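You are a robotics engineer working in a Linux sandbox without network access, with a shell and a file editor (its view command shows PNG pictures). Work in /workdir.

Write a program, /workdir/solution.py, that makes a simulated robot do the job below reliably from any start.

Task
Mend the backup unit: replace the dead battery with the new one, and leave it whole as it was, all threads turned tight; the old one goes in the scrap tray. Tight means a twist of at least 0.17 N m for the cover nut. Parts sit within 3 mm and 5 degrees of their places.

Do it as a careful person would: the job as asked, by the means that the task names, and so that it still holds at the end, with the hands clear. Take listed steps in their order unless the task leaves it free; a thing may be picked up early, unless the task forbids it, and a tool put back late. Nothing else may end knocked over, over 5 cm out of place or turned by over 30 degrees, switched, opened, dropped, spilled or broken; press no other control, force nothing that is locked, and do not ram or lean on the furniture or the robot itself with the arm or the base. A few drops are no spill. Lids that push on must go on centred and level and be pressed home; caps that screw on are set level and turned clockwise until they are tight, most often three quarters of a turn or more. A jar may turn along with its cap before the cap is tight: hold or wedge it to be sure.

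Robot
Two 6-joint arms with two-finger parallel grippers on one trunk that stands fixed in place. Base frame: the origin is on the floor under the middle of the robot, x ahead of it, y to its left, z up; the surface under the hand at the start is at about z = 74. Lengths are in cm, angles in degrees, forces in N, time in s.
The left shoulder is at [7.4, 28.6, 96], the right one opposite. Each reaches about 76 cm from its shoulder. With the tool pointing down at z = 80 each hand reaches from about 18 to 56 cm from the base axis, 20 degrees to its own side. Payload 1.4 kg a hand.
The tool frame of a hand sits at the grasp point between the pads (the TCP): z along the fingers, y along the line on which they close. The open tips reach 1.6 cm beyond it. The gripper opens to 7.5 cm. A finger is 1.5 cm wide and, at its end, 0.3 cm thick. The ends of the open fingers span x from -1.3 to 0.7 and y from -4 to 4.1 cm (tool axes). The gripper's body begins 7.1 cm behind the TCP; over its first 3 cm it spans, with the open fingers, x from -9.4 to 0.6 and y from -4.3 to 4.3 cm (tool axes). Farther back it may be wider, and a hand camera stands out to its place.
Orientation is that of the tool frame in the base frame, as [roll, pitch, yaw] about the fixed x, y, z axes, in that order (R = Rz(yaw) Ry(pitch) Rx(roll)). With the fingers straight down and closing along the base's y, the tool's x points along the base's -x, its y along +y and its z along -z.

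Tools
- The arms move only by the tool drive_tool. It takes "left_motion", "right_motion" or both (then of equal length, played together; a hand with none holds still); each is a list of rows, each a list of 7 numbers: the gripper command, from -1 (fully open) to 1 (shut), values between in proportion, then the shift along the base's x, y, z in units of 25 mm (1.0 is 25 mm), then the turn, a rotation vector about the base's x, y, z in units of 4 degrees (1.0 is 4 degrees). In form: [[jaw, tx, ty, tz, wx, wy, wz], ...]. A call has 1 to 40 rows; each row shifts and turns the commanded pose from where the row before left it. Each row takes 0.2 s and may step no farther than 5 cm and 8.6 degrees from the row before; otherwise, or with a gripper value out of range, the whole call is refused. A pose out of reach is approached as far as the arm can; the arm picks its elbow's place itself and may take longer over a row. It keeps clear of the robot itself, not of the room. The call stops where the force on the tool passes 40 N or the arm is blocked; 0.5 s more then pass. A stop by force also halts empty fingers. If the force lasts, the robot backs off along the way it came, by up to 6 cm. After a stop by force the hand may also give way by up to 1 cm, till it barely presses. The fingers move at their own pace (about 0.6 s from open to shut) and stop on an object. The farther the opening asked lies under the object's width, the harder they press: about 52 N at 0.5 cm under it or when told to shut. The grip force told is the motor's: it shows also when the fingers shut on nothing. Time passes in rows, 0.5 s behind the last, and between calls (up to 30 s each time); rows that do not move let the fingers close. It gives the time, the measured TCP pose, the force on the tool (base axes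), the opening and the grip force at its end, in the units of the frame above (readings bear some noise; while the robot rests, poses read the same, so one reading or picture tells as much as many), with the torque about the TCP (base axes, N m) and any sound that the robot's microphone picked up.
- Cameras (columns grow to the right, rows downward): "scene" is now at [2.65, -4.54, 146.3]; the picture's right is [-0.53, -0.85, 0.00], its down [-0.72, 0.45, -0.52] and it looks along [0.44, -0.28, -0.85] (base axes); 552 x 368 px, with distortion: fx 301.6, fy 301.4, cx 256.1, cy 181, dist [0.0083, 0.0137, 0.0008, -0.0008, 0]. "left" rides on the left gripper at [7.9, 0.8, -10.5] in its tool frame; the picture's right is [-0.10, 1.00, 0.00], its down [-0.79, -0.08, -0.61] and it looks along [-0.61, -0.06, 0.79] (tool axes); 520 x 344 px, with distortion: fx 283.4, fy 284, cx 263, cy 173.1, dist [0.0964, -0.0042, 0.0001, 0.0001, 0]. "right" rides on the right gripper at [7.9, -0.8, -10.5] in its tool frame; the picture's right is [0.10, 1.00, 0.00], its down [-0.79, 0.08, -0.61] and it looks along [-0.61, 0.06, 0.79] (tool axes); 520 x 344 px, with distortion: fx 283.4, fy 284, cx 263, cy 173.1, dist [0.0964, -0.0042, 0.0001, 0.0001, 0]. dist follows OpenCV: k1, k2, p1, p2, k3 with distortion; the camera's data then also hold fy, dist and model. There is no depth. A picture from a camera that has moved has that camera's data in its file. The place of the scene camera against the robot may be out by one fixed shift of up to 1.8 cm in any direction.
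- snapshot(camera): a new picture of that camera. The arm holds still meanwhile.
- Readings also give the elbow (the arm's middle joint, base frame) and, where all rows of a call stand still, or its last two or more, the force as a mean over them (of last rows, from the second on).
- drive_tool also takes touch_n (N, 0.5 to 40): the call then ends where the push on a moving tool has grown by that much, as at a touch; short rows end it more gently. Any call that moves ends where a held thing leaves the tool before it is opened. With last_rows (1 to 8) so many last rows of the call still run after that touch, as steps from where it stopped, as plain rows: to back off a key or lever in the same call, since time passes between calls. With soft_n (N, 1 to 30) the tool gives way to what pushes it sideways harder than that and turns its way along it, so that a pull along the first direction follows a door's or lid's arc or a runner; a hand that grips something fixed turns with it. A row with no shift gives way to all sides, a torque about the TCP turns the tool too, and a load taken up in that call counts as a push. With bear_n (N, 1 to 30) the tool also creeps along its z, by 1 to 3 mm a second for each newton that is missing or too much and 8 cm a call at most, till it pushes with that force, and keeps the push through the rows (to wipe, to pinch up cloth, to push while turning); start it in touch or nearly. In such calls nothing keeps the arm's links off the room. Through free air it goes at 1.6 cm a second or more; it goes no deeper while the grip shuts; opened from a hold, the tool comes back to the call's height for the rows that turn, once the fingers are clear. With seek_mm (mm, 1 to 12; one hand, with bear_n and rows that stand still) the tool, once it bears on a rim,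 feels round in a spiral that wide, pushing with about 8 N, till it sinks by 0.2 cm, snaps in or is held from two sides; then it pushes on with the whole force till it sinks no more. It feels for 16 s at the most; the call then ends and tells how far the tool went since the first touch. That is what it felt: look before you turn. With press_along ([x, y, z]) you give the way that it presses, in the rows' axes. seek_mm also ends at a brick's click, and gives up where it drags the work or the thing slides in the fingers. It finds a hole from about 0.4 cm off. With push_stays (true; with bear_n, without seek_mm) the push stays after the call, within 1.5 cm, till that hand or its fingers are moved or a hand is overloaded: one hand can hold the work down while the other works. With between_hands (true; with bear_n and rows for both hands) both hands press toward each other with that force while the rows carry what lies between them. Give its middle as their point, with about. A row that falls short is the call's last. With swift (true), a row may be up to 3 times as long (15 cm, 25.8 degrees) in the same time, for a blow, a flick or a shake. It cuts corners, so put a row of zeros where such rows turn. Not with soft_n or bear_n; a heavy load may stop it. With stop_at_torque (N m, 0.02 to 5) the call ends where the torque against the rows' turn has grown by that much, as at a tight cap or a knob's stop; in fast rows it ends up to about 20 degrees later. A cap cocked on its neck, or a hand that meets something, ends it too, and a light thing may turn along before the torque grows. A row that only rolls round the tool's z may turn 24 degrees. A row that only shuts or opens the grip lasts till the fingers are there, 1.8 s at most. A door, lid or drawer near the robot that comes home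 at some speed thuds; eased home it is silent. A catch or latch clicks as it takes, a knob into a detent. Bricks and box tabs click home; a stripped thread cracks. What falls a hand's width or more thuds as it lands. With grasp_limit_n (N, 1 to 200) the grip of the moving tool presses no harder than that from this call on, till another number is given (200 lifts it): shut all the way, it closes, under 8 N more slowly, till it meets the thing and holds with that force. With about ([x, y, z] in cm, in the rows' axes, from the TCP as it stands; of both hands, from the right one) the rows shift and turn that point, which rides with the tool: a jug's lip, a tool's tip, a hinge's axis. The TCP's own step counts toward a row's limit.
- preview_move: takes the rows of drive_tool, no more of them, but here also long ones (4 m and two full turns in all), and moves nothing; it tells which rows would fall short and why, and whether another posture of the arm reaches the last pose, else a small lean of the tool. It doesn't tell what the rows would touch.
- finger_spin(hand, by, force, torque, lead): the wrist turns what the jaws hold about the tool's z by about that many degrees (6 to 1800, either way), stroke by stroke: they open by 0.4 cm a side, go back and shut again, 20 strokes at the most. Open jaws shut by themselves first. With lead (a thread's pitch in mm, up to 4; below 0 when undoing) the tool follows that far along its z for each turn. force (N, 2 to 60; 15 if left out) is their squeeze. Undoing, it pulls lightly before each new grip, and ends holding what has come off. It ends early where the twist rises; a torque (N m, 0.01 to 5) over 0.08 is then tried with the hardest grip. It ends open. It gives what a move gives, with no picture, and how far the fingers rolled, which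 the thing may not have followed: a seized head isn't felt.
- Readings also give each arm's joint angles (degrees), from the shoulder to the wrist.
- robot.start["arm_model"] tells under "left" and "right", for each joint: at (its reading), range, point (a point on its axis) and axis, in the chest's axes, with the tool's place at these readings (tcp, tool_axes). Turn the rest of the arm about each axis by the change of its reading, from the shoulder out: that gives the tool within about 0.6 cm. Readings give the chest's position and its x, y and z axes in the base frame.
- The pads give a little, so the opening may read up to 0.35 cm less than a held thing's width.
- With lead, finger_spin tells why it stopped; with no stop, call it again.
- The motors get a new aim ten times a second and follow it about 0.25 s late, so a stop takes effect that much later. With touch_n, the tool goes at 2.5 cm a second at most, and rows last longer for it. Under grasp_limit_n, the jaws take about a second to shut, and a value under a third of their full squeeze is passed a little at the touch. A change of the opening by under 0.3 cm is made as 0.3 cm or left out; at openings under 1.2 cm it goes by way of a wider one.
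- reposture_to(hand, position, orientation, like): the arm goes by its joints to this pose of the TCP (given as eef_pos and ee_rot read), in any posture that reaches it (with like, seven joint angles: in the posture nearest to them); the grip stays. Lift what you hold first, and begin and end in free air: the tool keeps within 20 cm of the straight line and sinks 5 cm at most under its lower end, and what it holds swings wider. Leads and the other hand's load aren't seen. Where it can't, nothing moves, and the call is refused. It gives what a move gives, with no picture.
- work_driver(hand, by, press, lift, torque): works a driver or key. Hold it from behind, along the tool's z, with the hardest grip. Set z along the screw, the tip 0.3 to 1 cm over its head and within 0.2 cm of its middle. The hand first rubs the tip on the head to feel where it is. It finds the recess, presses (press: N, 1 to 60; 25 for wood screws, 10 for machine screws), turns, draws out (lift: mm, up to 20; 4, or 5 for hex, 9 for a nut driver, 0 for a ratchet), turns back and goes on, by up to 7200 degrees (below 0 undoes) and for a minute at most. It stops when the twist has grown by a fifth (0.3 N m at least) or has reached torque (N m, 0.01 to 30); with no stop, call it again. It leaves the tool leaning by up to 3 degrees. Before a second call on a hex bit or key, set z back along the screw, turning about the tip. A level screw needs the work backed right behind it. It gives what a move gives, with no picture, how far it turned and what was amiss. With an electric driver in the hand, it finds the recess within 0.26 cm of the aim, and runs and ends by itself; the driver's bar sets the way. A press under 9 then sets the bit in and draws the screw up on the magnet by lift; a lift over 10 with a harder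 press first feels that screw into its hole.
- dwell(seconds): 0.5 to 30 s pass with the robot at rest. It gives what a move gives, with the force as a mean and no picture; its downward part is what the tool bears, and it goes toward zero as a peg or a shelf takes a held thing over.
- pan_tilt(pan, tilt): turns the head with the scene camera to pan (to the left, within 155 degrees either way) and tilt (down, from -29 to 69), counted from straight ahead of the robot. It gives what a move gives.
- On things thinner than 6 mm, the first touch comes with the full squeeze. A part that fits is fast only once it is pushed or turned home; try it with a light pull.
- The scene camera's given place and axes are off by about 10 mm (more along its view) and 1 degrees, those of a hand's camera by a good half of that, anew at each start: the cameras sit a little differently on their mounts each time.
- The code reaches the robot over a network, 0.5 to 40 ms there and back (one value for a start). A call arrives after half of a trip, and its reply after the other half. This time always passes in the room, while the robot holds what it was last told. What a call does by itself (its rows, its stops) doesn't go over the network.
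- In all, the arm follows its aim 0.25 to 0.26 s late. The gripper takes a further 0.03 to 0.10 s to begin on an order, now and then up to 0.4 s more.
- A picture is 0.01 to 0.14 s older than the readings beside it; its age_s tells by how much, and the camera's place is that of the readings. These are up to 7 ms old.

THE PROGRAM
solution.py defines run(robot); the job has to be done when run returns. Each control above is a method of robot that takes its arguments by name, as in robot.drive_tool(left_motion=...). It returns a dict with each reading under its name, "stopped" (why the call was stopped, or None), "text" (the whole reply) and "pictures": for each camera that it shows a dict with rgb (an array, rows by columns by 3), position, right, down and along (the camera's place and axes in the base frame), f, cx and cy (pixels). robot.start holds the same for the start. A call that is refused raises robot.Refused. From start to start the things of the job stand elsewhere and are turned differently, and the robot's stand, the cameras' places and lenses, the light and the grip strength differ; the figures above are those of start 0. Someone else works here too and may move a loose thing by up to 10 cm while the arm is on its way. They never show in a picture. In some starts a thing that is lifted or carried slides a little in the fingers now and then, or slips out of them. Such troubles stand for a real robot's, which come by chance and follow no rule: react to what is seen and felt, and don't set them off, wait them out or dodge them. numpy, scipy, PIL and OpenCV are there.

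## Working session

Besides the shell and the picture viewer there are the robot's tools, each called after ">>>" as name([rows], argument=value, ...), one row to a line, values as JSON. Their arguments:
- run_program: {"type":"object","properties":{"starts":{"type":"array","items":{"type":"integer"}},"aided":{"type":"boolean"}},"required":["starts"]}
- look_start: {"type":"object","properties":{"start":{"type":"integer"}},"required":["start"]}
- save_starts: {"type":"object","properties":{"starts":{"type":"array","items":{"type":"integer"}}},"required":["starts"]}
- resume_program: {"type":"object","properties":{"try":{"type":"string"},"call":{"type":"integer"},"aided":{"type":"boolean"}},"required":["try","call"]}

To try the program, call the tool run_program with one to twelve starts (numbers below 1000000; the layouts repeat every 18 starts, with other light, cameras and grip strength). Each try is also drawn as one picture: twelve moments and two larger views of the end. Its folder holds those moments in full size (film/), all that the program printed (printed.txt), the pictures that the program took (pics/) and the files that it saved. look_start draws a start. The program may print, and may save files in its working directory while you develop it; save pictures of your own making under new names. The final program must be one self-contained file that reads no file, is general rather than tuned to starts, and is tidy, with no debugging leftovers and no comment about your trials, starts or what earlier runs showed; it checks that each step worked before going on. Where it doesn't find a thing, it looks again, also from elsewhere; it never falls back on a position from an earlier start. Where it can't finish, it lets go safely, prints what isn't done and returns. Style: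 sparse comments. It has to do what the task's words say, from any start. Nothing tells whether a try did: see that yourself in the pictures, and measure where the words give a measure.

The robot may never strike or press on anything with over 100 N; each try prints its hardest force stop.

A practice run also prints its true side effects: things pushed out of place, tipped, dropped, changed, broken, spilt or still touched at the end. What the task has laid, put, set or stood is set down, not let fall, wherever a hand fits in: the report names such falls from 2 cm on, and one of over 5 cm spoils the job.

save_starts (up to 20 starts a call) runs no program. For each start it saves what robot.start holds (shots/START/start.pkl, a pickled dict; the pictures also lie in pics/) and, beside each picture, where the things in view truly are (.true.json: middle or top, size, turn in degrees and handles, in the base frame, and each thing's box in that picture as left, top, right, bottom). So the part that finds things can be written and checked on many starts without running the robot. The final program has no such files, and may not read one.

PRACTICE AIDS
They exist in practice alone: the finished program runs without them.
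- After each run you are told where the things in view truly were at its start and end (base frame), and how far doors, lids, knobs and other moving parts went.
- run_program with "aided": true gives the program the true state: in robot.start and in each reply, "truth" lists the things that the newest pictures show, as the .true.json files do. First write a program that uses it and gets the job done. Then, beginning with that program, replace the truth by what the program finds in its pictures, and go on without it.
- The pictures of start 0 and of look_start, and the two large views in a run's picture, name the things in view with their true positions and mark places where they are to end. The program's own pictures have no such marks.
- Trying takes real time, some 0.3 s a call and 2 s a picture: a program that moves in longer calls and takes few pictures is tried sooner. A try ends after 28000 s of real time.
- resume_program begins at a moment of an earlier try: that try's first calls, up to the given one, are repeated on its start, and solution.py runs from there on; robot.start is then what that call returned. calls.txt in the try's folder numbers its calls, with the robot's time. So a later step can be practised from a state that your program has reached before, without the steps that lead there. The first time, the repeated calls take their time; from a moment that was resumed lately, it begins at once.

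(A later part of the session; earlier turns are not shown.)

```bash
cd /workdir && cat src/c_vision.py
```

```text
# ---------------------------------------------------------------- shapes and their outlines

class Shape:
    """Coloured boxes and upright cylinders, with sample points along their edges."""

    def __init__(self, origin=(0, 0, 0), step=0.3):
        self.origin, self.step = np.array(origin, float), step
        self.boxes, self.cylinders = np.zeros((0, 9), 'f4'), np.zeros((0, 8), 'f4')
        self.edges = np.zeros((0, 11))  # point, direction, outward, rounding, weight

    def _edge(self, a, b, outward, rounding, weight, step):
        n = max(1, round(norm(b - a) / (step or self.step)))
        rows = [[*(a + u * (b - a)), *unit(b - a), *outward, rounding, weight] for u in (np.arange(n) + 0.5) / n]
        self.edges = np.vstack([self.edges, rows])

    def box(self, x, y, z, colour, rounding=0.0, weight=1.0, step=None):
        low, high = np.sort([x, y, z]).T - self.origin
        self.boxes = np.vstack([self.boxes, [*low, *high, *colour]]).astype('f4')
        thin = high - low < 0.05
        for k, si, sj in itertools.product(range(3), (-1, 1), (-1, 1)):
            i, j = (k + 1) % 3, (k + 2) % 3
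            if not weight or thin[k] or (thin[i] and si < 0) or (thin[j] and sj < 0):
                continue
            outward = np.zeros(3)
            outward[i], outward[j] = si, sj
            a = (low + high) / 2 + outward * ((high - low) / 2 - rounding)
            b = a.copy()
            a[k], b[k] = low[k] + rounding, high[k] - rounding
            self._edge(a, b, outward, rounding, weight, step)
        return self

    def cylinder(self, x, y, radius, z, colour, weight=1.0, step=None):
        low, high = np.array([[x, y, z[0]], [x, y, z[1]]]) - self.origin
        self.cylinders = np.vstack([self.cylinders, [*low[:2], radius, low[2], high[2], *colour]]).astype('f4')
        if weight:
            tall = z[1] - z[0] > 0.05
            spokes = rz(np.linspace(0, 360, max(10, int(6.3 * radius / (step or self.step))), False))
            for centre in (low, high) if tall else (high,):
                rows = [[*(centre + radius * R[:, 0]), *R[:, 1], *R[:, 0], 0, weight] for R in spokes]
                self.edges = np.vstack([self.edges, rows])
            for a, b in ((low, high), (high, low)) if tall else ():
                self._edge(a, b, np.zeros(3), radius, weight, step)
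        return self

    def plus(self, other, shift):
        both = Shape()
        both.boxes = np.vstack([self.boxes, other.boxes + [*shift, *shift, 0, 0, 0]]).astype('f4')
        both.cylinders = np.vstack([self.cylinders,
                                    other.cylinders + [*shift[:2], 0, shift[2], shift[2], 0, 0, 0]]).astype('f4')
        both.edges = np.vstack([self.edges, other.edges + [*shift, *np.zeros(8)]])
        return both

    def blocks(self):
        """The eight corners of a box round each piece."""
        bounds = [b[:6].reshape(2, 3).T for b in self.boxes]
        bounds += [[(x - r, x + r), (y - r, y + r), (z0, z1)] for x, y, r, z0, z1 in self.cylinders[:, :5]]
        return np.array([list(itertools.product(*b)) for b in bounds], float)

    def cast(self, eye, rays):
        """Depth, colour and face number of what each ray meets first."""
        rays, eye = np.where(np.abs(rays) < 1e-7, 1e-7, rays).astype('f4'), eye.astype('f4')
        B, C = self.boxes, self.cylinders
        ends = [((B[:, i] - eye[i]) / rays[:, i, None], (B[:, 3 + i] - eye[i]) / rays[:, i, None]) for i in range(3)]
        near = np.array([np.minimum(*e) for e in ends])
        box_in, box_out = near.max(0), np.min([np.maximum(*e) for e in ends], 0)
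        dx, dy = eye[0] - C[:, 0], eye[1] - C[:, 1]
        a, b = (rays[:, :2] ** 2).sum(1)[:, None], rays[:, :1] * dx + rays[:, 1:2] * dy
        root = np.sqrt(np.maximum(b * b - a * (dx * dx + dy * dy - C[:, 2] ** 2), 0))
        z0, z1 = (C[:, 3] - eye[2]) / rays[:, 2:], (C[:, 4] - eye[2]) / rays[:, 2:]
        wall, cap = (-b - root) / a, np.minimum(z0, z1)
        enter = np.hstack([box_in, np.maximum(wall, cap)])
        leave = np.hstack([box_out, np.minimum((root - b) / a, np.maximum(z0, z1))])
        enter[(enter >= leave) | (enter < 0)] = np.inf
        rows, first = np.arange(len(rays)), enter.argmin(1)
        depth = enter[rows, first]
        axis = np.hstack([(near[1] == box_in) + 2 * (near[2] == box_in), 2 * (cap > wall)])[rows, first].clip(0, 2)
        colour = np.vstack([B[:, 6:], C[:, 5:]])[first] * np.where(axis == 2, 1, 0.7)[:, None]
        colour[np.isinf(depth)] = np.nan
        return depth, colour, np.where(np.isinf(depth), -1, 3 * first + axis)


def cast(scene, rays):
    """Casts rays from the origin on a list of (shape, pose); faces of the first shape are under 3000."""
    depth, colour, face = np.full(len(rays), 1e4), np.full((len(rays), 3), np.nan), np.full(len(rays), -1)
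    for i, (shape, T) in enumerate(scene):
        d, c, f = shape.cast(inv(T)[:3, 3], rays @ T[:3, :3])
        m = d < depth
        depth[m], colour[m], face[m] = d[m], c[m], f[m] + 3000 * i
    return depth, colour, face


def sample(image, uv):
    uv = uv.astype('f4')
    return cv2.remap(image, uv[..., 0], uv[..., 1], cv2.INTER_LINEAR, borderMode=cv2.BORDER_REPLICATE)


class Outline:
    """Edge points of a shape, with their direction, outward normal and the colour step across them."""

    def __init__(self, points, along, outward, step, weight):
        self.points, self.along, self.outward, self.step, self.weight = points, along, outward, step, weight
        self.known = np.abs(step).sum(1) > 0


class Match:
    def __init__(self, T, fit, count):
        self.T, self.fit, self.count = T, fit, count


class View:
    """A picture and the pose of its camera. Public methods take poses in the base frame."""

    def __init__(self, picture):
        self.picture = picture
        self.camera = pose(np.array([picture['right'], picture['down'], picture['along']]).T, picture['position'])
        rgb = picture['rgb'].astype('f4')
        self.smooth, self.log = cv2.GaussianBlur(rgb, (0, 0), 0.7), np.log(rgb + 15)
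        self.hidden = np.zeros(rgb.shape[:2], bool)

    def project(self, P):
        p = self.picture
        z = np.maximum(P[..., 2], 1e-3)
        x, y = np.clip(P[..., 0] / z, -2, 2), np.clip(P[..., 1] / z, -2, 2)
        k1, k2, p1, p2, k3 = p['dist']
        r = np.minimum(x * x + y * y, 4)
        g = 1 + r * (k1 + r * (k2 + r * k3))
        return np.stack([(x * g + 2 * p1 * x * y + p2 * (r + 2 * x * x)) * p['f'] + p['cx'],
                         (y * g + p1 * (r + 2 * y * y) + 2 * p2 * x * y) * p['fy'] + p['cy']], -1)

    def shows(self, uv):
        rows, columns = self.hidden.shape
        u, v = np.moveaxis(np.round(uv).astype(int), -1, 0)
        inside = (u > 3) & (u < columns - 4) & (v > 3) & (v < rows - 4)
        return inside & ~self.hidden[v.clip(0, rows - 1), u.clip(0, columns - 1)]

    def _outline(self, scene, frame):
        shape, T = scene[0]
        E, R = shape.edges, T[:3, :3]
        P, along, outward = apply(T, E[:, :3]), E[:, 3:6] @ R.T, E[:, 6:9] @ R.T
        N = unit(np.cross(P, along))
        facing = (N * outward).sum(1)
        N[facing < 0] *= -1
        corner, rim = np.abs(E[:, 6:9]).sum(1) > 1.9, np.abs(facing) >= 0.999
        P = P + np.where((corner & ~rim)[:, None], unit(outward), N) * E[:, 9:10]
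        seen = (P[:, 2] > 2) & self.shows(self.project(P)) & (np.abs((unit(P) * along).sum(1)) < 0.97)
        P, N, E, blunt = P[seen], N[seen], E[seen], (corner & rim)[seen]
        distance = norm(P)
        offset = N * (0.7 * distance / self.picture['f'] + 0.45 * E[:, 9] * blunt)[:, None]
        (d0, c0, f0), (d1, c1, f1) = cast(scene, unit(P - offset)), cast(scene, unit(P + offset))
        room = 0.25 + E[:, 9] + 0.008 * distance
        own = np.where(d0 < d1, f0, f1) < 3000
        keep = (f0 != f1) & (np.abs(np.minimum(d0, d1) - distance) < room)
        keep &= own | (np.abs(np.maximum(d0, d1) - distance) < room)
        keep &= (f0 % 3 != f1 % 3) | (np.abs(d0 - d1) > 0.3) | (c0 != c1).any(1)
        step = c1 - c0
        for inner, outer, sign in ((c0, c1, 1), (c1, c0, -1)):
            hue, open_air = inner - inner.mean(1, keepdims=True), np.isnan(outer[:, 0])
            step[open_air & (inner.max(1) < 90)] = 60 * sign
            vivid = open_air & (hue.max(1) > 40)
            step[vivid] = -sign * hue[vivid]
        step = np.nan_to_num(step)
        faint = norm(step) < 25
        step[faint] = 0
        weight = E[:, 10] * np.where(faint, 0.4, 1)
        along, R = E[keep, 3:6] @ R.T, frame[:3, :3]
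        return Outline(apply(inv(frame), P[keep]), along @ R, N[keep] @ R, unit(step[keep]), weight[keep])

    def _normals(self, outline, T):
        uv = self.project(apply(T, outline.points))
        t = unit(self.project(apply(T, outline.points + 0.02 * outline.along)) - uv)
        n = np.c_[-t[:, 1], t[:, 0]]
        out = self.project(apply(T, outline.points + 0.02 * outline.outward)) - uv
        return uv, n * np.sign((out * n).sum(1))[:, None]

    def _edges(self, outline, T, reach):
        """The picture's edge next to each outline point, its normal and how sure it is."""
        uv, n = self._normals(outline, T)
        s = np.arange(-reach - 0.5, reach + 0.75, 0.5)
        across = uv[:, None] + s[None, :, None] * n[:, None]
        values = sum(sample(self.smooth, across + k * (n[:, None, ::-1] * [1, -1])) for k in (-1, 0, 1)) / 3
        g, s = values[:, 2:] - values[:, :-2], s[1:-1]
        g = np.where(outline.known[:, None], (g * outline.step[:, None]).sum(2), norm(g))
        peak = np.pad((g[:, 1:-1] >= g[:, :-2]) & (g[:, 1:-1] > g[:, 2:]), ((0, 0), (1, 1)))
        score = peak * np.sqrt(np.maximum(g, 0)) * np.exp(-(s / reach) ** 2)
        rows, j = np.arange(len(g)), score.argmax(1).clip(1, len(s) - 2)
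        a, b, c = g[rows, j - 1], g[rows, j], g[rows, j + 1]
        at = s[j] + 0.5 * np.clip((a - c) / np.minimum(2 * (a - 2 * b + c), -1e-6), -1, 1)
        return uv + at[:, None] * n, n, outline.weight * (score.max(1) > 0) * np.clip((b - 2) / 10, 0, 1)

    def _gradients(self, outline, T, n):
        """How far each outline point moves along n in the picture for a small twist of T."""
        P = apply(T, outline.points)
        uv = self.project(P)
        G = np.stack([((self.project(P + 1e-3 * e) - uv) * n).sum(1) * 1e3 for e in T[:3, :3].T], 1)
        return uv, np.c_[G, np.radians(np.cross(outline.points, G))]

    def _scores(self, outline, Ts, width):
        """How well each of the poses Ts puts the outline on colour steps of the expected kind."""
        image = cv2.GaussianBlur(np.sqrt(self.smooth + 10), (0, 0), width / 2)
        k = np.linspace(0, len(outline.points) - 1, min(160, len(outline.points))).astype(int)
        n, uv = self._normals(outline, Ts[0])[1][k], self.project(apply(Ts, outline.points[k]))
        step = sample(image, uv + width * n) - sample(image, uv - width * n)
        g = np.where(outline.known[k], (step * outline.step[k]).sum(2), 0.5 * norm(step))
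        return (np.tanh(g / 2.5) * self.shows(uv)) @ outline.weight[k] / outline.weight[k].sum()

    def _anneal(self, outline_at, prior, spread):
        """Promising poses round the prior, drawn at random and judged in ever sharper pictures."""
        random = np.random.default_rng(0)
        X = np.vstack([np.zeros(6), 1.3 * spread * random.normal(size=(1500, 6))])
        outline = outline_at(prior)
        if len(outline.points) < 8:
            return []
        J = self._gradients(outline, prior, self._normals(outline, prior)[1])[1] * spread
        H, found = J.T @ J / len(J), []
        for width in np.geomspace(np.clip(np.sqrt(np.trace(H)) / 3, 2.5, 11), 1.2, 6):
            score = self._scores(outline, prior @ twist(X), width) - 0.003 * ((X / spread) ** 2).sum(1)
            X = X[np.argsort(-score)[:25]]
            found.append(prior @ twist(X[0]))
            outline = max(outline_at(found[-1]), outline, key=lambda o: len(o.points) >= 8)
            scatter = np.linalg.inv(H / (0.45 * width) ** 2 + 4 * np.eye(6))
            X = np.vstack([X, np.repeat(X, 24, 0) + spread * random.multivariate_normal(np.zeros(6), scatter, 600)])
        return found[1::2]

    def _refine(self, outline_at, T, prior, spread, reaches):
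        W = np.diag(1 / np.array([*spread, 0.2]) ** 2)
        for i, reach in enumerate(reaches):
            if i in (0, len(reaches) - 2):
                outline = outline_at(T)
            if len(outline.points) < 8:
                return Match(T, 0, 0)
            at, n, sure = self._edges(outline, T, reach)
            dark, bleed = np.sign(outline.step.sum(1)), 0
            for _ in range(3):
                uv, J = self._gradients(outline, T, n)
                J, r = np.c_[J, dark], ((at - uv) * n).sum(1)
                w = sure / (1 + ((r - bleed * dark) / (0.25 * reach)) ** 2) ** 2
                x = np.linalg.solve(J.T @ (J * w[:, None]) + W, J.T @ (w * r) - W @ [*untwist(inv(prior) @ T), 0])
                T, bleed = T @ twist(x), x[6]
        match = Match(T, sure @ (np.abs(r - bleed * dark) < 1) / outline.weight.sum(), len(r))
        match.marks, match.r, match.sure = (uv, w > .3 * outline.weight), r - bleed * dark, sure  #DEV
        return match

    def track(self, shape, T, spread, others=(), frame=None):
        """Fits the shape's pose near T. The spread is that of shifts and turns in the frame."""
        to_camera, spread = inv(self.camera), np.array(spread, float)
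        frame = T if frame is None else frame
        prior, inner = to_camera @ frame, inv(frame) @ T
        others = [(s, to_camera @ U) for s, U in others]

        def outline_at(U):
            return self._outline([(shape, U @ inner)] + others, U)

        def merit(match):
            return match.fit * min(1, match.count / 40) - 0.004 * ((untwist(inv(prior) @ match.T) / spread) ** 2).sum()

        starts = [prior, *self._anneal(outline_at, prior, spread)]
        match = max((self._refine(outline_at, start, prior, spread, (5, 3, 2, 2)) for start in starts), key=merit)
        match.T = self.camera @ match.T @ inner
        self.marks = getattr(self, 'marks', []) + [getattr(match, 'marks', ([], []))]  #DEV
        return match

    def flat(self, xs, ys, z):
        """The picture's log colours on a level grid, and where it has any."""
        x, y = np.meshgrid(xs, ys, indexing='ij')
        uv = self.project(apply(inv(self.camera), np.stack([x, y, 0 * x + z], -1)))
        return sample(self.log, uv), self.shows(uv)

    def likeness(self, shape, T, others=()):
        """How well the colours in the picture agree with those of the shape, 1 at best."""
        to_camera = inv(self.camera)
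        P = apply(to_camera @ T, shape.blocks().reshape(-1, 3))
        P = P[:, :2] / np.maximum(P[:, 2:], 1)
        low, high = np.maximum(P.min(0), -1), np.minimum(P.max(0), 1)
        x, y = np.meshgrid(*np.linspace(low - 0.12 * (high - low), high + 0.12 * (high - low), 60).T)
        rays = unit(np.stack([x, y, 0 * x + 1], -1))
        _, colour, face = cast([(s, to_camera @ U) for s, U in [(shape, T), *others]], rays.reshape(-1, 3))
        uv = self.project(rays)
        use = cv2.dilate(((face >= 0) & (face < 3000)).reshape(60, 60).astype('u1'), np.ones((9, 9))) > 0
        use &= self.shows(uv)
        if use.sum() < 200:
            return 0.0
        a, b = expected(colour).reshape(60, 60, 3)[use], sample(self.log, uv)[use]
        a, b = a - a.mean(0), b - b.mean(0)
        return 2 * (a * b).sum() / ((a * a).sum() + (b * b).sum() + 1e-6)

    def search(self, shape, centre, radius, rest=np.eye(4), yaws=range(0, 360, 8), avoid=()):
        """Looks for the shape lying on the table within radius of centre; gives pose and likeness."""
        corners = apply(rest, shape.blocks().reshape(-1, 3))
        half = 1.15 * norm(corners[:, :2]).max() + 0.5
        cell, top = max(half / 32, radius / 220), TABLE + np.percentile(corners[:, 2], 70)
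        small, large = (np.arange(-n, n + 1) * cell for n in (int(half / cell), int((half + radius) / cell)))
        image, shown = self.flat(centre[0] + large, centre[1] + large, top)
        if shown.sum() < 50:
            return None, 0.0
        image = np.where(shown[..., None], image - np.median(image[shown], 0), 0).astype('f4')
        x, y = combos(small, small)
        eye = self.camera[:3, 3]
        rays = unit(np.c_[x + centre[0], y + centre[1], 0 * x + top] - eye)
        best, best_yaw = -1, 0
        for yaw in yaws:
            colour = cast([(shape, pose(p=-eye) @ standing(*centre[:2], yaw) @ rest)], rays)[1]
            colour = colour.reshape(len(small), len(small), 3)
            use = cv2.dilate(np.isfinite(colour[..., 0]).astype('f4'), np.ones((7, 7)))
            a = cv2.GaussianBlur(expected(colour), (0, 0), 0.7)
            a = (a - a[use > 0].mean(0)) * use[..., None]
            sums = [cv2.matchTemplate(c, use, cv2.TM_CCORR) for c in (*cv2.split(image), (image ** 2).sum(2))]
            variance = sums[3] - sum(s * s for s in sums[:3]) / use.sum()
            score = 2 * cv2.matchTemplate(image, a, cv2.TM_CCORR) / (variance + (a * a).sum())
            best, best_yaw = np.maximum(best, score), np.where(score > best, yaw, best_yaw)
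        found, offsets = [], (np.indices(best.shape).transpose(1, 2, 0) - len(best) // 2) * cell
        for place in avoid:
            best[norm(centre[:2] + offsets - place[:2]) < 2.5] = -1
        best[norm(offsets) > radius] = -1
        for _ in range(3):
            i, j = np.unravel_index(best.argmax(), best.shape)
            place = centre[:2] + offsets[i, j]
            cv2.circle(best, (int(j), int(i)), len(small) // 3, -1, -1)
            for yaw in (best_yaw[i, j], best_yaw[i, j] + 180):
                match = self.track(shape, standing(*place, yaw) @ rest, (2 * cell, 2 * cell, 0.5, 1, 1, 5))
                found.append((match.T, self.likeness(shape, match.T) * min(1, 0.5 + match.fit)))
        return max(found, key=lambda f: f[1])

    def fit_fingers(self, width, given):
        """The tool's pose in the camera, from the outline of the fingers."""
        steps = np.arange(-1.75, 1.8, 0.25)
        Ts = np.concatenate([[given], given @ pose(p=np.transpose(combos(steps, steps, steps)))])
        start = Ts[self._scores(finger_outline(width, given), Ts, 4).argmax()]
        return self._refine(lambda T: finger_outline(width, T), start, given, (3, 3, 3, 1.2, 1.2, 1.2),
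                            (10, 8, 6, 4, 3, 2, 2))

    def hide(self, solids):
        """Marks what lies behind these convex sets of points as not shown."""
        mask = np.zeros(self.hidden.shape, 'u1')
        for points in solids:
            uv = self.project(apply(inv(self.camera), points))
            cv2.fillConvexPoly(mask, cv2.convexHull(np.round(uv).astype('i4')), 1)
        self.hidden |= mask > 0

    def filled(self, other):
        """This view with its hidden parts taken from another picture of the same camera."""
        view = View({**self.picture, 'rgb': np.where(self.hidden[..., None], other.picture['rgb'], self.picture['rgb'])})
        view.camera, view.hidden = self.camera, self.hidden & other.hidden
        return view

    def hide_fingers(self, width, mount):
        mask = np.zeros(self.hidden.shape, 'u1')
        patches = [[[0.6, -6.5, -6.25], [0.6, 0, -6.25], [0.6, 6.5, -6.25], [0, 5, -9.5], [0, -5, -9.5]]]
        for side in (-1, 1):
            v, y = finger(side, width), side * width / 2
            patches += [[*v, [-7, y, -6]], [*v[3:8], [0.6, y, -6.5]]]
        for patch in patches:
            cv2.fillPoly(mask, [np.round(self.project(apply(mount, patch))).astype('i4')], 1)
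        self.hidden = cv2.dilate(mask, np.ones((7, 7), 'u1')) > 0


def expected(colour):
    return np.log(np.where(np.isnan(colour), [120, 140, 125], colour) + 15).astype('f4')


def finger(side, width):
    profile = np.array([[-5.72, 0.275, -4.22], [-1.755, 0.005, 0.15], [-0.49, 0.005, 1.56], [0.535, 0.015, 1.575],
                        [0.6, 0.265, 1.595], [0.61, 0.76, -1.165], [0.64, 2.325, -4.995], [0.7, 2.55, -6.4],
                        [0.3, 2.6, -7.3], [-3, 2.6, -7.3]])
    return (profile + [0, width / 2, 0]) * [1, side, 1]


def finger_outline(width, mount):
    eye, rows = inv(mount)[:3, 3], []
    for side in (-1, 1):
        v = finger(side, width)
        for i, (n, a, b) in enumerate([(14, 0.25, 1), (12, 0, 1), (5, 0, 1), (2, 0, 1), (12, 0, 1), (18, 0, 0.85)]):
            if i >= 3 or eye[1] * side < width / 2 - 0.3:
                along = unit(v[i + 1] - v[i])
                for u in a + (b - a) * (np.arange(n) + 0.5) / n:
                    p = v[i] + u * (v[i + 1] - v[i])
                    rows.append([p, along, -side * unit(np.cross(p - eye, along)), unit(np.ones(3))])
    return Outline(*np.swapaxes(rows, 0, 1), np.ones(len(rows)))
```

```bash
cd /workdir && cat src/d_parts.py src/e_ground.py
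```

```text
# ---------------------------------------------------------------- the parts
# The unit's frame: origin on the table under its middle, x along it, its label towards -y.

BEIGE, CREAM, WHITE, STEEL = (170, 172, 152), (218, 215, 170), (190, 190, 185), (150, 150, 150)
GREY, DARK, BLACK, HOLE = (75, 75, 78), (45, 45, 48), (38, 38, 38), (10, 10, 10)
ORANGE, RED, YELLOW, BLUE = (200, 115, 40), (150, 40, 40), (175, 150, 25), (45, 55, 105)
GREEN, BOARD, CASING = (60, 140, 80), (25, 55, 35), (44, 44, 44)
STUDS = [(-7.2, -3.1), (7.2, -3.1)]
STUD_TOP, COVER_TOP, PITCH = 9.9, 8.8, 0.08


def case_shape():
    s = Shape(step=0.4)
    for k, (x, y) in zip((-1, 1), STUDS):
        s.box((-10, 10), (6.5 * k, 6.23 * k), (0.5, 4), GREY).box((10 * k, 9.73 * k), (-6.5, 6.5), (0.5, 4), GREY)
        s.cylinder(x, y, 0.25, (0.8, 7.5), GREY, 0).cylinder(x, y, 0.25, (7.5, STUD_TOP), STEEL, 0.5)
        for y, out in ((-4.42, -1), (0.02, 1)):
            s.box((4.93 * k, 5.26 * k), (y + 0.33 * out, y - 1.2 * out), (0.8, 2.9), DARK, step=0.3)
            s.box((3.73 * k, 5.26 * k), (y + 0.33 * out, y), (0.8, 2.9), DARK, step=0.3)
        s.box((1.8 * k, 1.57 * k), (1.9, 3.3), (1.3, 5), WHITE, step=0.25)
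        s.box((-1.8, 1.8), (2.6 + 0.7 * k, 2.6 + 0.47 * k), (1.3, 5), WHITE, step=0.25)
    s.box((-10, 10), (-6.5, 6.5), (0.5, 0.8), GREY, weight=0).box((-8.8, 8.8), (0.58, 5.65), (1.26, 1.3), BOARD)
    s.box((-8.5, -4.52), (1.6, 5.2), (1.3, 3.77), GREY)
    s.box((-7.56, -5.45), (1.33, 5.48), (1.3, 4), YELLOW, 0.3, step=0.3)
    for x, y in ((5, 4.4), (6.6, 4.4), (8, 2.4)):
        s.cylinder(x, y, 0.58, (1.3, 3.12), BLUE, step=0.3)
    return s


def cover_shape():
    s = Shape((0, 0, 4), 0.4).box((-10, 10), (-6.5, 6.5), (4, COVER_TOP), BEIGE)
    printed = (COVER_TOP, COVER_TOP + 0.01)
    for x in -8 + 0.801 * np.arange(20):
        s.box((x, x + 0.28), (2.83, 5.42), printed, BLACK, step=0.6)
    s.box((-3.51, 3.51), (-5.3, -2.29), printed, CREAM)
    return s.box((-3.16, 3.16), (-0.77, 0.77), (8.86, 10.96), BLACK, 0.2, step=0.25)


def nut_shape():
    s = Shape(step=0.2).cylinder(0, 0, 1.2, (0.42, 1.58), BLACK).cylinder(0, 0, 0.75, (0, 0.42), BLACK, 0)
    return s.cylinder(0, 0, 0.28, (1.58, 1.59), HOLE, step=0.15)


def bar_shape():
    s = Shape((0, -3.1, 6)).box((-8.2, 8.2), (-3.99, -2.21), (6, 6.47), ORANGE)
    for x, y in STUDS:
        s.cylinder(x, y, 0.34, (6.47, 6.48), BLACK, step=0.15)
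    return s.box((-2.9, 2.9), (-3.8, -2.4), (6.47, 8.38), ORANGE, 0.35)


def bridge_shape():
    s = Shape((0, 2.6, 4.2), 0.25).box((-1.8, 1.8), (1.83, 3.47), (5.08, 8.13), RED, 0.28)
    s.box((-1.2, 1.2), (2.5, 2.7), (4.2, 5.08), YELLOW, weight=0)
    return s.box((-1.2, 1.2), (-0.07, 1.83), (6.6, 6.93), RED).box((-4.2, 4.2), (-1.38, -0.07), (6.58, 6.93), RED, 0.06)


def battery_shape(label):
    s = Shape().box((-4.85, 4.85), (-2.15, 2.15), (0, 5.2), CASING)
    s.box((-2, 2), (-1.7, 0.3), (5.2, 5.21), label).box((2.85, 4.25), (0.8, 1.9), (5.2, 5.34), RED)
    for k in (-1, 1):
        s.box((3.25 * k, 3.87 * k), (1, 1.84), (5.22, 5.6), STEEL, weight=0.5)
    s.box((-4.28, 4.28), (-2.16, -2.15), (0.77, 3), WHITE)
    return s.box((-4.28, 4.28), (-2.16, -2.15), (3, 4.18), GREEN)


def tray_shape():
    s = Shape(step=0.5).box((-7.5, 7.5), (-9.5, 9.5), (0, 0.4), RED, weight=0)
    for k in (-1, 1):
        s.box((-7.5, 7.5), (9.5 * k, 9.2 * k), (0, 3.5), RED).box((7.5 * k, 7.2 * k), (-9.5, 9.5), (0, 3.5), RED)
    return s


CASE, COVER, NUT, BAR, BRIDGE = case_shape(), cover_shape(), nut_shape(), bar_shape(), bridge_shape()
DEAD, NEW, TRAY = battery_shape(ORANGE), battery_shape(GREEN), tray_shape()
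SHELL = Shape(step=0.4).box((-10, 10), (-6.5, 6.5), (0.5, 4), GREY).plus(COVER, (0, 0, 4))
CLOSED = SHELL.plus(NUT, (*STUDS[0], COVER_TOP)).plus(NUT, (*STUDS[1], COVER_TOP))


class Grip:
    """The tool's pose on a part."""

    def __init__(self, point, yaw, lean, width, cost=0.0):
        self.T, self.lean = pose(down(yaw, lean), point), lean
        self.width, self.opening, self.askew = width, min(width + 2.2, 7.5), 0
        self.cost = cost + abs(lean - 8) / 25

    def turned(self, angle):
        grip = copy.copy(self)
        grip.T = pose(rz(angle)) @ self.T
        return grip


class Thing:
    def __init__(self, name, shape, weight=0.0, seat=(0, 0, 0), grips=(), lift=0.0, entry=0.0, rest=np.eye(4)):
        self.name, self.shape, self.weight, self.grips = name, shape, weight, list(grips)
        self.seat, self.rest = pose(p=seat), rest  # its pose in the unit, and when lying on a table
        self.lift, self.entry = lift, entry  # heights over the seat: clear of its guides, meeting them
        self.T, self.inside, self.claims = None, False, []
        corners = shape.blocks().reshape(-1, 3)
        low, high = corners.min(0), corners.max(0)
        self.points = np.transpose(combos(*np.linspace(low, high, 7).T[:2], [low[2]]))


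def make_nut(name, stud):
    grips = [Grip((0, 0, 2.05), 0, lean, 2.3) for lean in (0, 8, 15, 22, 30, 38)]
    return Thing(name, NUT, 0.1, (*stud, COVER_TOP), grips, lift=4, entry=STUD_TOP - COVER_TOP)


def make_cover():
    leans = range(-8, 41, 8)
    grips = [Grip((0, 0, 6.75), yaw, lean, 1.55) for yaw in (0, 180) for lean in leans]
    grips += [Grip((0, 0, 6.6), yaw, lean, 6.3, cost=2) for yaw in (90, 270) for lean in leans]
    return Thing('cover', COVER, 2.0, (0, 0, 4), grips, lift=7, entry=1.4)


def make_bar():
    leans = range(-8, 41, 8)
    grips = [Grip((0, 0, 2.65), yaw, lean, 1.35) for yaw in (0, 180) for lean in leans]
    grips += [Grip((0, 0, 2.5), yaw, lean, 5.6, cost=2) for yaw in (90, 270) for lean in leans]
    return Thing('clamp bar', BAR, 0.3, (0, -3.1, 6), grips, lift=5.2, entry=STUD_TOP - 6)


def make_bridge():
    grips = [Grip((0, 0, 3.6), yaw, lean, 3.55) for yaw in (90, 270) for lean in range(-24, 41, 8)]
    return Thing('contact bridge', BRIDGE, 0.3, (0, 2.6, 4.2), grips, lift=4, entry=0.8,
                 rest=pose(rx(32), (0, 0, 0.05)))


def make_battery(name, shape):
    grips = [Grip((x, 0, 4.4), yaw, lean, 4.3, abs(x) / 2)
             for x in (-3, -1.5, 0, 1.5, 3) for yaw in (0, 180) for lean in (-8, 0, 10, 20, 30, 40, 48, 55, 60)]
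    return Thing(name, shape, 5.5, (0, -2.2, 0.8), grips, lift=6, entry=2.1)


def pinch(end, askew, lean):
    """A grip askew on one end of a battery, good enough to slide it along."""
    slant = np.radians(abs(askew))
    depth = 4.3 * np.sin(slant) + 1.6
    width = 4.3 * np.cos(slant) + depth * np.tan(slant)
    side = 1 if askew > 0 else -1
    point = [-4.85, 2.15 * side, 4.4] + rz(askew) @ [1.6 - 1.6 * np.sin(np.radians(lean)), -side * width / 2, 0]
    grip = Grip(point, askew, lean, width, abs(askew) / 15).turned(end)
    grip.opening, grip.askew = 7.5, askew
    return grip


PINCHES = [pinch(*p) for p in itertools.product((0, 180), (-34, -26, -14, 0, 14, 26, 34), (35, 45, 52, 58))]


# ---------------------------------------------------------------- the ground and what stands on it

CELL = 0.5
XS, YS = np.arange(0, 115, CELL), np.arange(-85, 85, CELL)
SURFACE_TINTS = [((-0.21, -0.14), 0.08), ((0.04, -0.07), 0.06), ((0.21, -0.39), 0.085)]  # log red, blue over green


def cells(P):
    return (np.round((P[..., 0] - XS[0]) / CELL).astype(int).clip(0, len(XS) - 1),
            np.round((P[..., 1] - YS[0]) / CELL).astype(int).clip(0, len(YS) - 1))


def paint(layer, points, value):
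    cv2.fillConvexPoly(layer, cv2.convexHull(np.transpose(cells(points)[::-1]).astype('i4')), float(value))


def grown(layer, radius):
    size = 2 * round(radius / CELL) + 1
    return cv2.dilate(layer, cv2.getStructuringElement(cv2.MORPH_ELLIPSE, (size, size)))


def depth_in(mask):
    return cv2.distanceTransform(mask.astype('u1'), cv2.DIST_L2, 5) * CELL


def heights(placed):
    layer = np.zeros((len(XS), len(YS)), 'f4')
    for corners in sorted((b for shape, T in placed for b in apply(T, shape.blocks())), key=lambda b: b[:, 2].max()):
        paint(layer, corners, corners[:, 2].max() - TABLE)
    return layer


def closed(mask, radius):
    return depth_in(depth_in(~mask) <= radius) > radius


def bare_ground(view, placed):
    """Where the picture shows bare table top, and how high the unknown things behind it may be."""
    def covered(points):
        eye, layer = view.camera[:3, 3], np.zeros(shown.shape, 'u1')
        for P in points:
            paint(layer, np.vstack([P[P[:, 2] < TABLE + 12], eye + (P - eye) * (eye[2] - TABLE) / (eye[2] - P[:, 2:])]), 1)
        return grown(layer, 1.5) > 0

    colour, shown = view.flat(XS, YS, TABLE)
    colour = cv2.GaussianBlur(colour, (0, 0), 0.8)
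    known = covered([apply(T, shape.blocks().reshape(-1, 3)) for shape, T in placed])
    plain = (norm(np.dstack(np.gradient(colour, axis=(0, 1)))) < 0.08) & shown & ~known
    tint = cv2.GaussianBlur(colour[..., ::2] - colour[..., 1:2], (0, 0), 1.5)

    def surfaces(cast):
        mat, bench, wood = (plain & (norm(tint - cast - t) < spread) for t, spread in SURFACE_TINTS)
        return mat, bench & (colour[..., 1] > np.percentile(colour[shown, 1], 95) - 0.5), wood

    steps = np.arange(-0.1, 0.11, 0.025)
    mat, bench, wood = max(map(surfaces, np.transpose(combos(steps, steps))),
                           key=lambda s: 2 * s[0].sum() + s[1].sum() + s[2].sum())
    # Paper looks like the bench: keep only wide stretches, and keep off the rim of what lies behind them.
    bench, wood = (~closed(~(closed(m, 1.1) | known), 3.4) for m in (bench, wood))
    bare = closed(mat | bench | wood | known, 2.1)
    labels = cv2.connectedComponents(bare.astype('u1'))[1]
    bare &= np.isin(labels, labels[known])
    if (bare & ~known).sum() * CELL ** 2 < 500:
        raise Trouble('the bench is not seen')
    grid = np.stack(np.meshgrid(XS, YS, indexing='ij'), -1)
    behind = np.any([bare[cells(grid * k)] for k in np.arange(0.3, 0.95, 0.02)], 0)
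    clutter = behind & shown & ~bare
    clutter |= bench & ~known & (depth_in(depth_in(clutter) < 3) < 6.5)
    return bare & ~clutter, np.minimum(1.4 * depth_in(clutter), 27)


def hand_points():
    """Points on the outside of the gripper's body, the camera and the wrist, in tool axes."""
    body = np.transpose(combos(np.linspace(-9.4, 0.6, 6), np.linspace(-4.3, 4.3, 5), (-7.1, -10)))
    camera = np.transpose(combos((6.3, 7.9, 9.5), (-2.2, 0, 2.2), (-10, -13)))
    bracket = np.transpose(combos((2, 4), (-1.5, 1.5), (-12,)))
    angle, z = combos(np.radians(range(0, 360, 45)), (-14, -18, -22, -26))
    return np.vstack([body, camera, bracket, np.c_[4.5 * np.cos(angle) - 4.4, 4.5 * np.sin(angle), z]])


def finger_points(width):
    return np.array([a + u * (b - a) for side in (-1, 1) for v in [finger(side, width)]
                     for a, b in zip(v[:6], v[1:7]) for u in (0, 0.35, 0.7)])


def hand_with_fingers(width):
    return np.vstack([HAND, finger_points(width)])


def clearance(layer, T, points):
    """Least height of the points, carried by each pose T, over the layer."""
    P = apply(T.astype('f4'), points)
    return (P[..., 2] - TABLE - layer[cells(P)]).min(-1)


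HAND = hand_points()
```

```bash
cd /workdir && cat src/f_arm.py
```

```text
# ---------------------------------------------------------------- the arms

FRICTION = np.array([0.23, 0.88, 0.58, 0.5, 0.45, 0.32])  # how far a motor trails its command
PLAY = np.array([0.16, 0.07, 0.03, 0.07, 0.08, 0.08])  # how far a link trails its motor
STIFFNESS = np.repeat([146, 18], 3)  # N cm per degree
ROW_UNITS = np.repeat([2.5, 4], 3)


class Link:
    """The robot and its latest readings."""

    def __init__(self, robot):
        self.robot, self.readings = robot, dict(robot.start)
        note_call(robot.start); DEV['calls'] = 0  #DEV

    def call(self, name, **arguments):
        try:
            reply = getattr(self.robot, name)(**arguments)
        except self.robot.Refused as refusal:
            raise Trouble(f'{name} was refused ({refusal})') from refusal
        self.readings.update(reply)
        note_call(reply)  #DEV
        return reply


class Arm:
    """A soft arm. Joint angles and poses are calibrated ones; commands allow for friction and load."""

    def __init__(self, link, name):
        self.link, self.name, self.side = link, name, 1 if name == 'left' else -1
        self.offset, self.play, self.base = np.zeros(6), np.zeros(6), np.eye(4)
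        self.mount, self.mount_fit, self.jaw = None, -1.0, -1.0
        self.load, self.hold, self.weight = None, None, 0.0
        self.lag = np.r_[np.zeros(6), FRICTION]  # the error of the commanded pose, and the joints' friction
        self.doubt = np.diag(0.07 * self.lag) ** 2
        self._read()
        self._rebase()

    def _rebase(self):
        """Rows only tell changes to the robot's command; takes it to be the measured pose now."""
        self.aim, self.aim_q, self.heading = fk(self.side, self.raw), self.raw, np.zeros(6)
        self.lag[:6] = self.doubt[:6] = self.doubt[:, :6] = 0
        self.doubt[:6, :6] = np.diag(np.repeat([0.25, 0.4], 3)) ** 2

    def restart(self):
        self._rebase()
        self.link.call('reposture_to', hand=self.name, position=self.reading('eef_pos').tolist(),
                       orientation=self.reading('ee_rot').tolist(), like=self.reading('joint angles').tolist())
        self._read()

    def reading(self, key):
        return np.array(self.link.readings[f'{self.name}_{key}'])

    def _read(self):
        q, scale = np.delete(self.reading('joint angles'), 2), np.repeat([200, 33], 3)
        T = pose(Rotation.from_euler('xyz', self.reading('ee_rot'), degrees=True).as_matrix(), self.reading('eef_pos'))
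        J = scale[:, None] * jacobian(self.side, q)
        self.raw = q + np.linalg.solve(J.T @ J + 1100 * np.eye(6), J.T @ (scale * gap(fk(self.side, q), T)))

    def fk(self, q):
        return self.base @ fk(self.side, q)

    def ik(self, T):
        return ik(self.side, inv(self.base) @ T)

    def room(self, T):
        return slack(self.ik(T) - self.offset)

    @property
    def q(self):
        return self.raw + self.offset + self.play

    @property
    def T(self):
        return self.fk(self.q)

    @property
    def width(self):
        return float(self.reading('width'))

    def _send(self, aims, **options):
        rows = []
        for T in aims:
            for U in between(self.aim, T, *((14, 25.5) if options.get('swift') else (4.9, 8.5))):
                row = (gap(self.aim, U) / ROW_UNITS).round(2)
                rows.append([self.jaw, *row.tolist()])
                self.aim = shifted(self.aim, row * ROW_UNITS)
        for i in range(0, len(rows), 40):
            reply = self.link.call('drive_tool', **{self.name + '_motion': rows[i:i + 40]}, **options)
            self._read()
            keep('moves3', dict(call=DEV['calls'], arm=self.name, raw=self.raw, aim=self.aim, aim_q=self.aim_q, heading=self.heading, weight=self.weight, mode=DEV.get('mode'), F=self.reading('contact_force'), M=self.reading('torque'), lag=self.lag.copy(), width=self.width, stopped=reply['stopped'], rows=len(rows) - i))  #DEV
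            if reply['stopped']:
                log('STOPPED', reply['stopped'])  #DEV
                self._rebase()
                return False
        return True

    def _rubbing(self, q):
        """The way and the share in which each joint's friction acts; the shoulder's grows with the reach."""
        reach = norm((apply(fk(self.side, q), -WRIST_TO_TCP) - shoulder(self.side))[:2])
        return self.heading * [1, 0.1 + reach / 44, 1, 1, 1, 1]

    def follow(self, path, free=True, push=0.0, opening=None, **options):
        """Goes through joint angles, pushing down with that force if met. Free moves teach the lag."""
        start = at = turned_at = self.q
        aims = []
        if opening is not None:
            self.jaw, aims = float(np.clip(1 - opening / 3.75, -1, 1)), [self.aim]
        for q in path:
            go = np.abs(q - at) > 0.06
            turned_at = np.where(go & (np.sign(q - at) != self.heading), at, turned_at)
            self.heading, at = np.where(go, np.sign(q - at), self.heading), np.where(go, q, at)
            self.aim_q = np.where(go, q - self.offset + self.heading * PLAY + self._rubbing(q) * self.lag[6:], self.aim_q)
            sag = (self.weight - push) * np.degrees(jacobian(self.side, q)[2]) / STIFFNESS
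            aims.append(shifted(fk(self.side, np.clip(self.aim_q + sag, *LIMITS.T)), self.lag[:6]))
        DEV['mode'] = dict(free=free, push=push, n=len(path), options=options, start=start - self.offset, at=at - self.offset, turned_at=turned_at - self.offset)  #DEV
        arrived = self._send(aims, **options)
        self.play = np.clip(turned_at - self.raw - self.offset, -PLAY, PLAY)
        if arrived and free and not push:
            miss = gap(self.T, self.fk(at))
            if norm(miss[:3]) > 3.5 or norm(miss[3:]) > 7:
                log('SHORT', self.q - at)  #DEV
                self.restart()
                return False
            self._learn((at != start) & ((self.q - turned_at) * self.heading > np.where(turned_at == start, 0.02, 2.5)))
        return arrived

    def _learn(self, moved):
        """A Kalman step on the lag, from the joints that have come to rest behind their command."""
        self.doubt += np.diag(np.r_[np.repeat([0.013, 0.06], 3), 0.01 * FRICTION]) ** 2
        if moved.any():
            spread, rubbing = np.linalg.pinv(jacobian(self.side, self.raw), 1e-3), self._rubbing(self.raw)
            H = np.c_[spread, np.diag(rubbing)][moved]
            miss = (self.aim_q - self.raw - rubbing * self.lag[6:])[moved]
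            S = H @ self.doubt @ H.T + np.diag(0.12 * (0.3 + FRICTION[moved])) ** 2 + 0.003 * H[:, :3] @ H[:, :3].T
            K = self.doubt @ H.T @ np.linalg.inv(S * max(1, miss @ np.linalg.solve(S, miss) / 12))
            self.lag, self.doubt = self.lag + K @ miss, self.doubt - K @ H @ self.doubt
            self.aim_q = self.aim_q - spread @ K[:6] @ miss

    def line(self, T, step=2.5, **options):
        end, d = self.ik(T), gap(self.T, T)
        if slack(end - self.offset) < -4:
            raise Trouble(f'the {self.name} arm does not reach')
        shares = eased(max(norm(d[:3]), np.abs(end - self.q).max() / 3) / step)
        return self.follow(self.ik(shifted(self.T, shares[:, None] * d)), **options)

    def nudge(self, T, point=(0, 0, 0), tolerance=(0.05, 0.05, 0.1, 0.6, 0.6, 0.4), **options):
        """A fine step towards T with those joints that are worth unsticking."""
        J = jacobian(self.side, self.q, point) / np.array(tolerance)[:, None]
        miss = gap(self.T @ pose(p=point), T @ pose(p=point)) / tolerance

        def step(use):
            dq = np.linalg.lstsq(J * use, miss, rcond=None)[0]
            return dq * (np.abs(dq) > 0.07)

        def cost(dq):
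            scatter = (dq != 0) * np.where(np.sign(dq) == self.heading, 0.05, 0.12) * (0.4 + FRICTION)
            return ((J @ dq - miss) ** 2).sum() + ((J * scatter) ** 2).sum()

        return self.follow([self.q + min(map(step, itertools.product((0, 1), repeat=6)), key=cost)], **options)

    def settle(self, T, within):
        for _ in range(4):
            miss = norm(gap(self.T, T)[:3])
            if miss > 0.5:
                self.line(T, step=1)
            elif miss > within:
                self.nudge(T)

    def relax(self):
        """Brings the command to where the arm is, so that it stays there when it lets go."""
        self.heading, self.aim_q = np.zeros(6), self.raw
        self.follow([self.q], free=False)

    def grip(self, opening, **options):
        self.follow([], free=False, opening=opening, **options)

    def points(self):
        """Points on the hand and on what it holds, in tool axes."""
        points = hand_with_fingers(self.width)
        return np.vstack([points, apply(inv(self.hold.T), self.load.points)]) if self.load else points

    def links(self):
        """Convex sets of points round the upper arm, the forearm and the hand."""
        cube = np.transpose(combos(*[(-5.5, 5.5)] * 3))
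        joints = shoulder(self.side), self.reading('elbow'), apply(self.T, [-4.4, 0, -24])
        return [np.vstack([a + cube, b + cube]) for a, b in zip(joints, joints[1:])] + [apply(self.T, self.points())]

    def _snapshot(self):
        return View(self.link.call('snapshot', camera=self.name)['pictures'][self.name])

    def find_mount(self):
        """Measures how the camera sits on the hand."""
        self.grip(5.5)
        view = self._snapshot()
        match = view.fit_fingers(self.width, inv(view.camera) @ fk(self.side, self.raw))
        log('mount', match.fit, untwist(inv(inv(view.camera) @ fk(self.side, self.raw)) @ match.T))  #DEV
        if match.fit > self.mount_fit:
            self.mount, self.mount_fit = match.T, match.fit

    def look(self):
        view = self._snapshot()
        view.camera = self.T @ inv(self.mount)
        view.hide_fingers(self.width, self.mount)
        keep_view(view, self.name, self.link.readings, mount=self.mount, raw=self.raw, offset=self.offset, heading=self.heading, play=self.play, base=self.base)  #DEV
        return view
```

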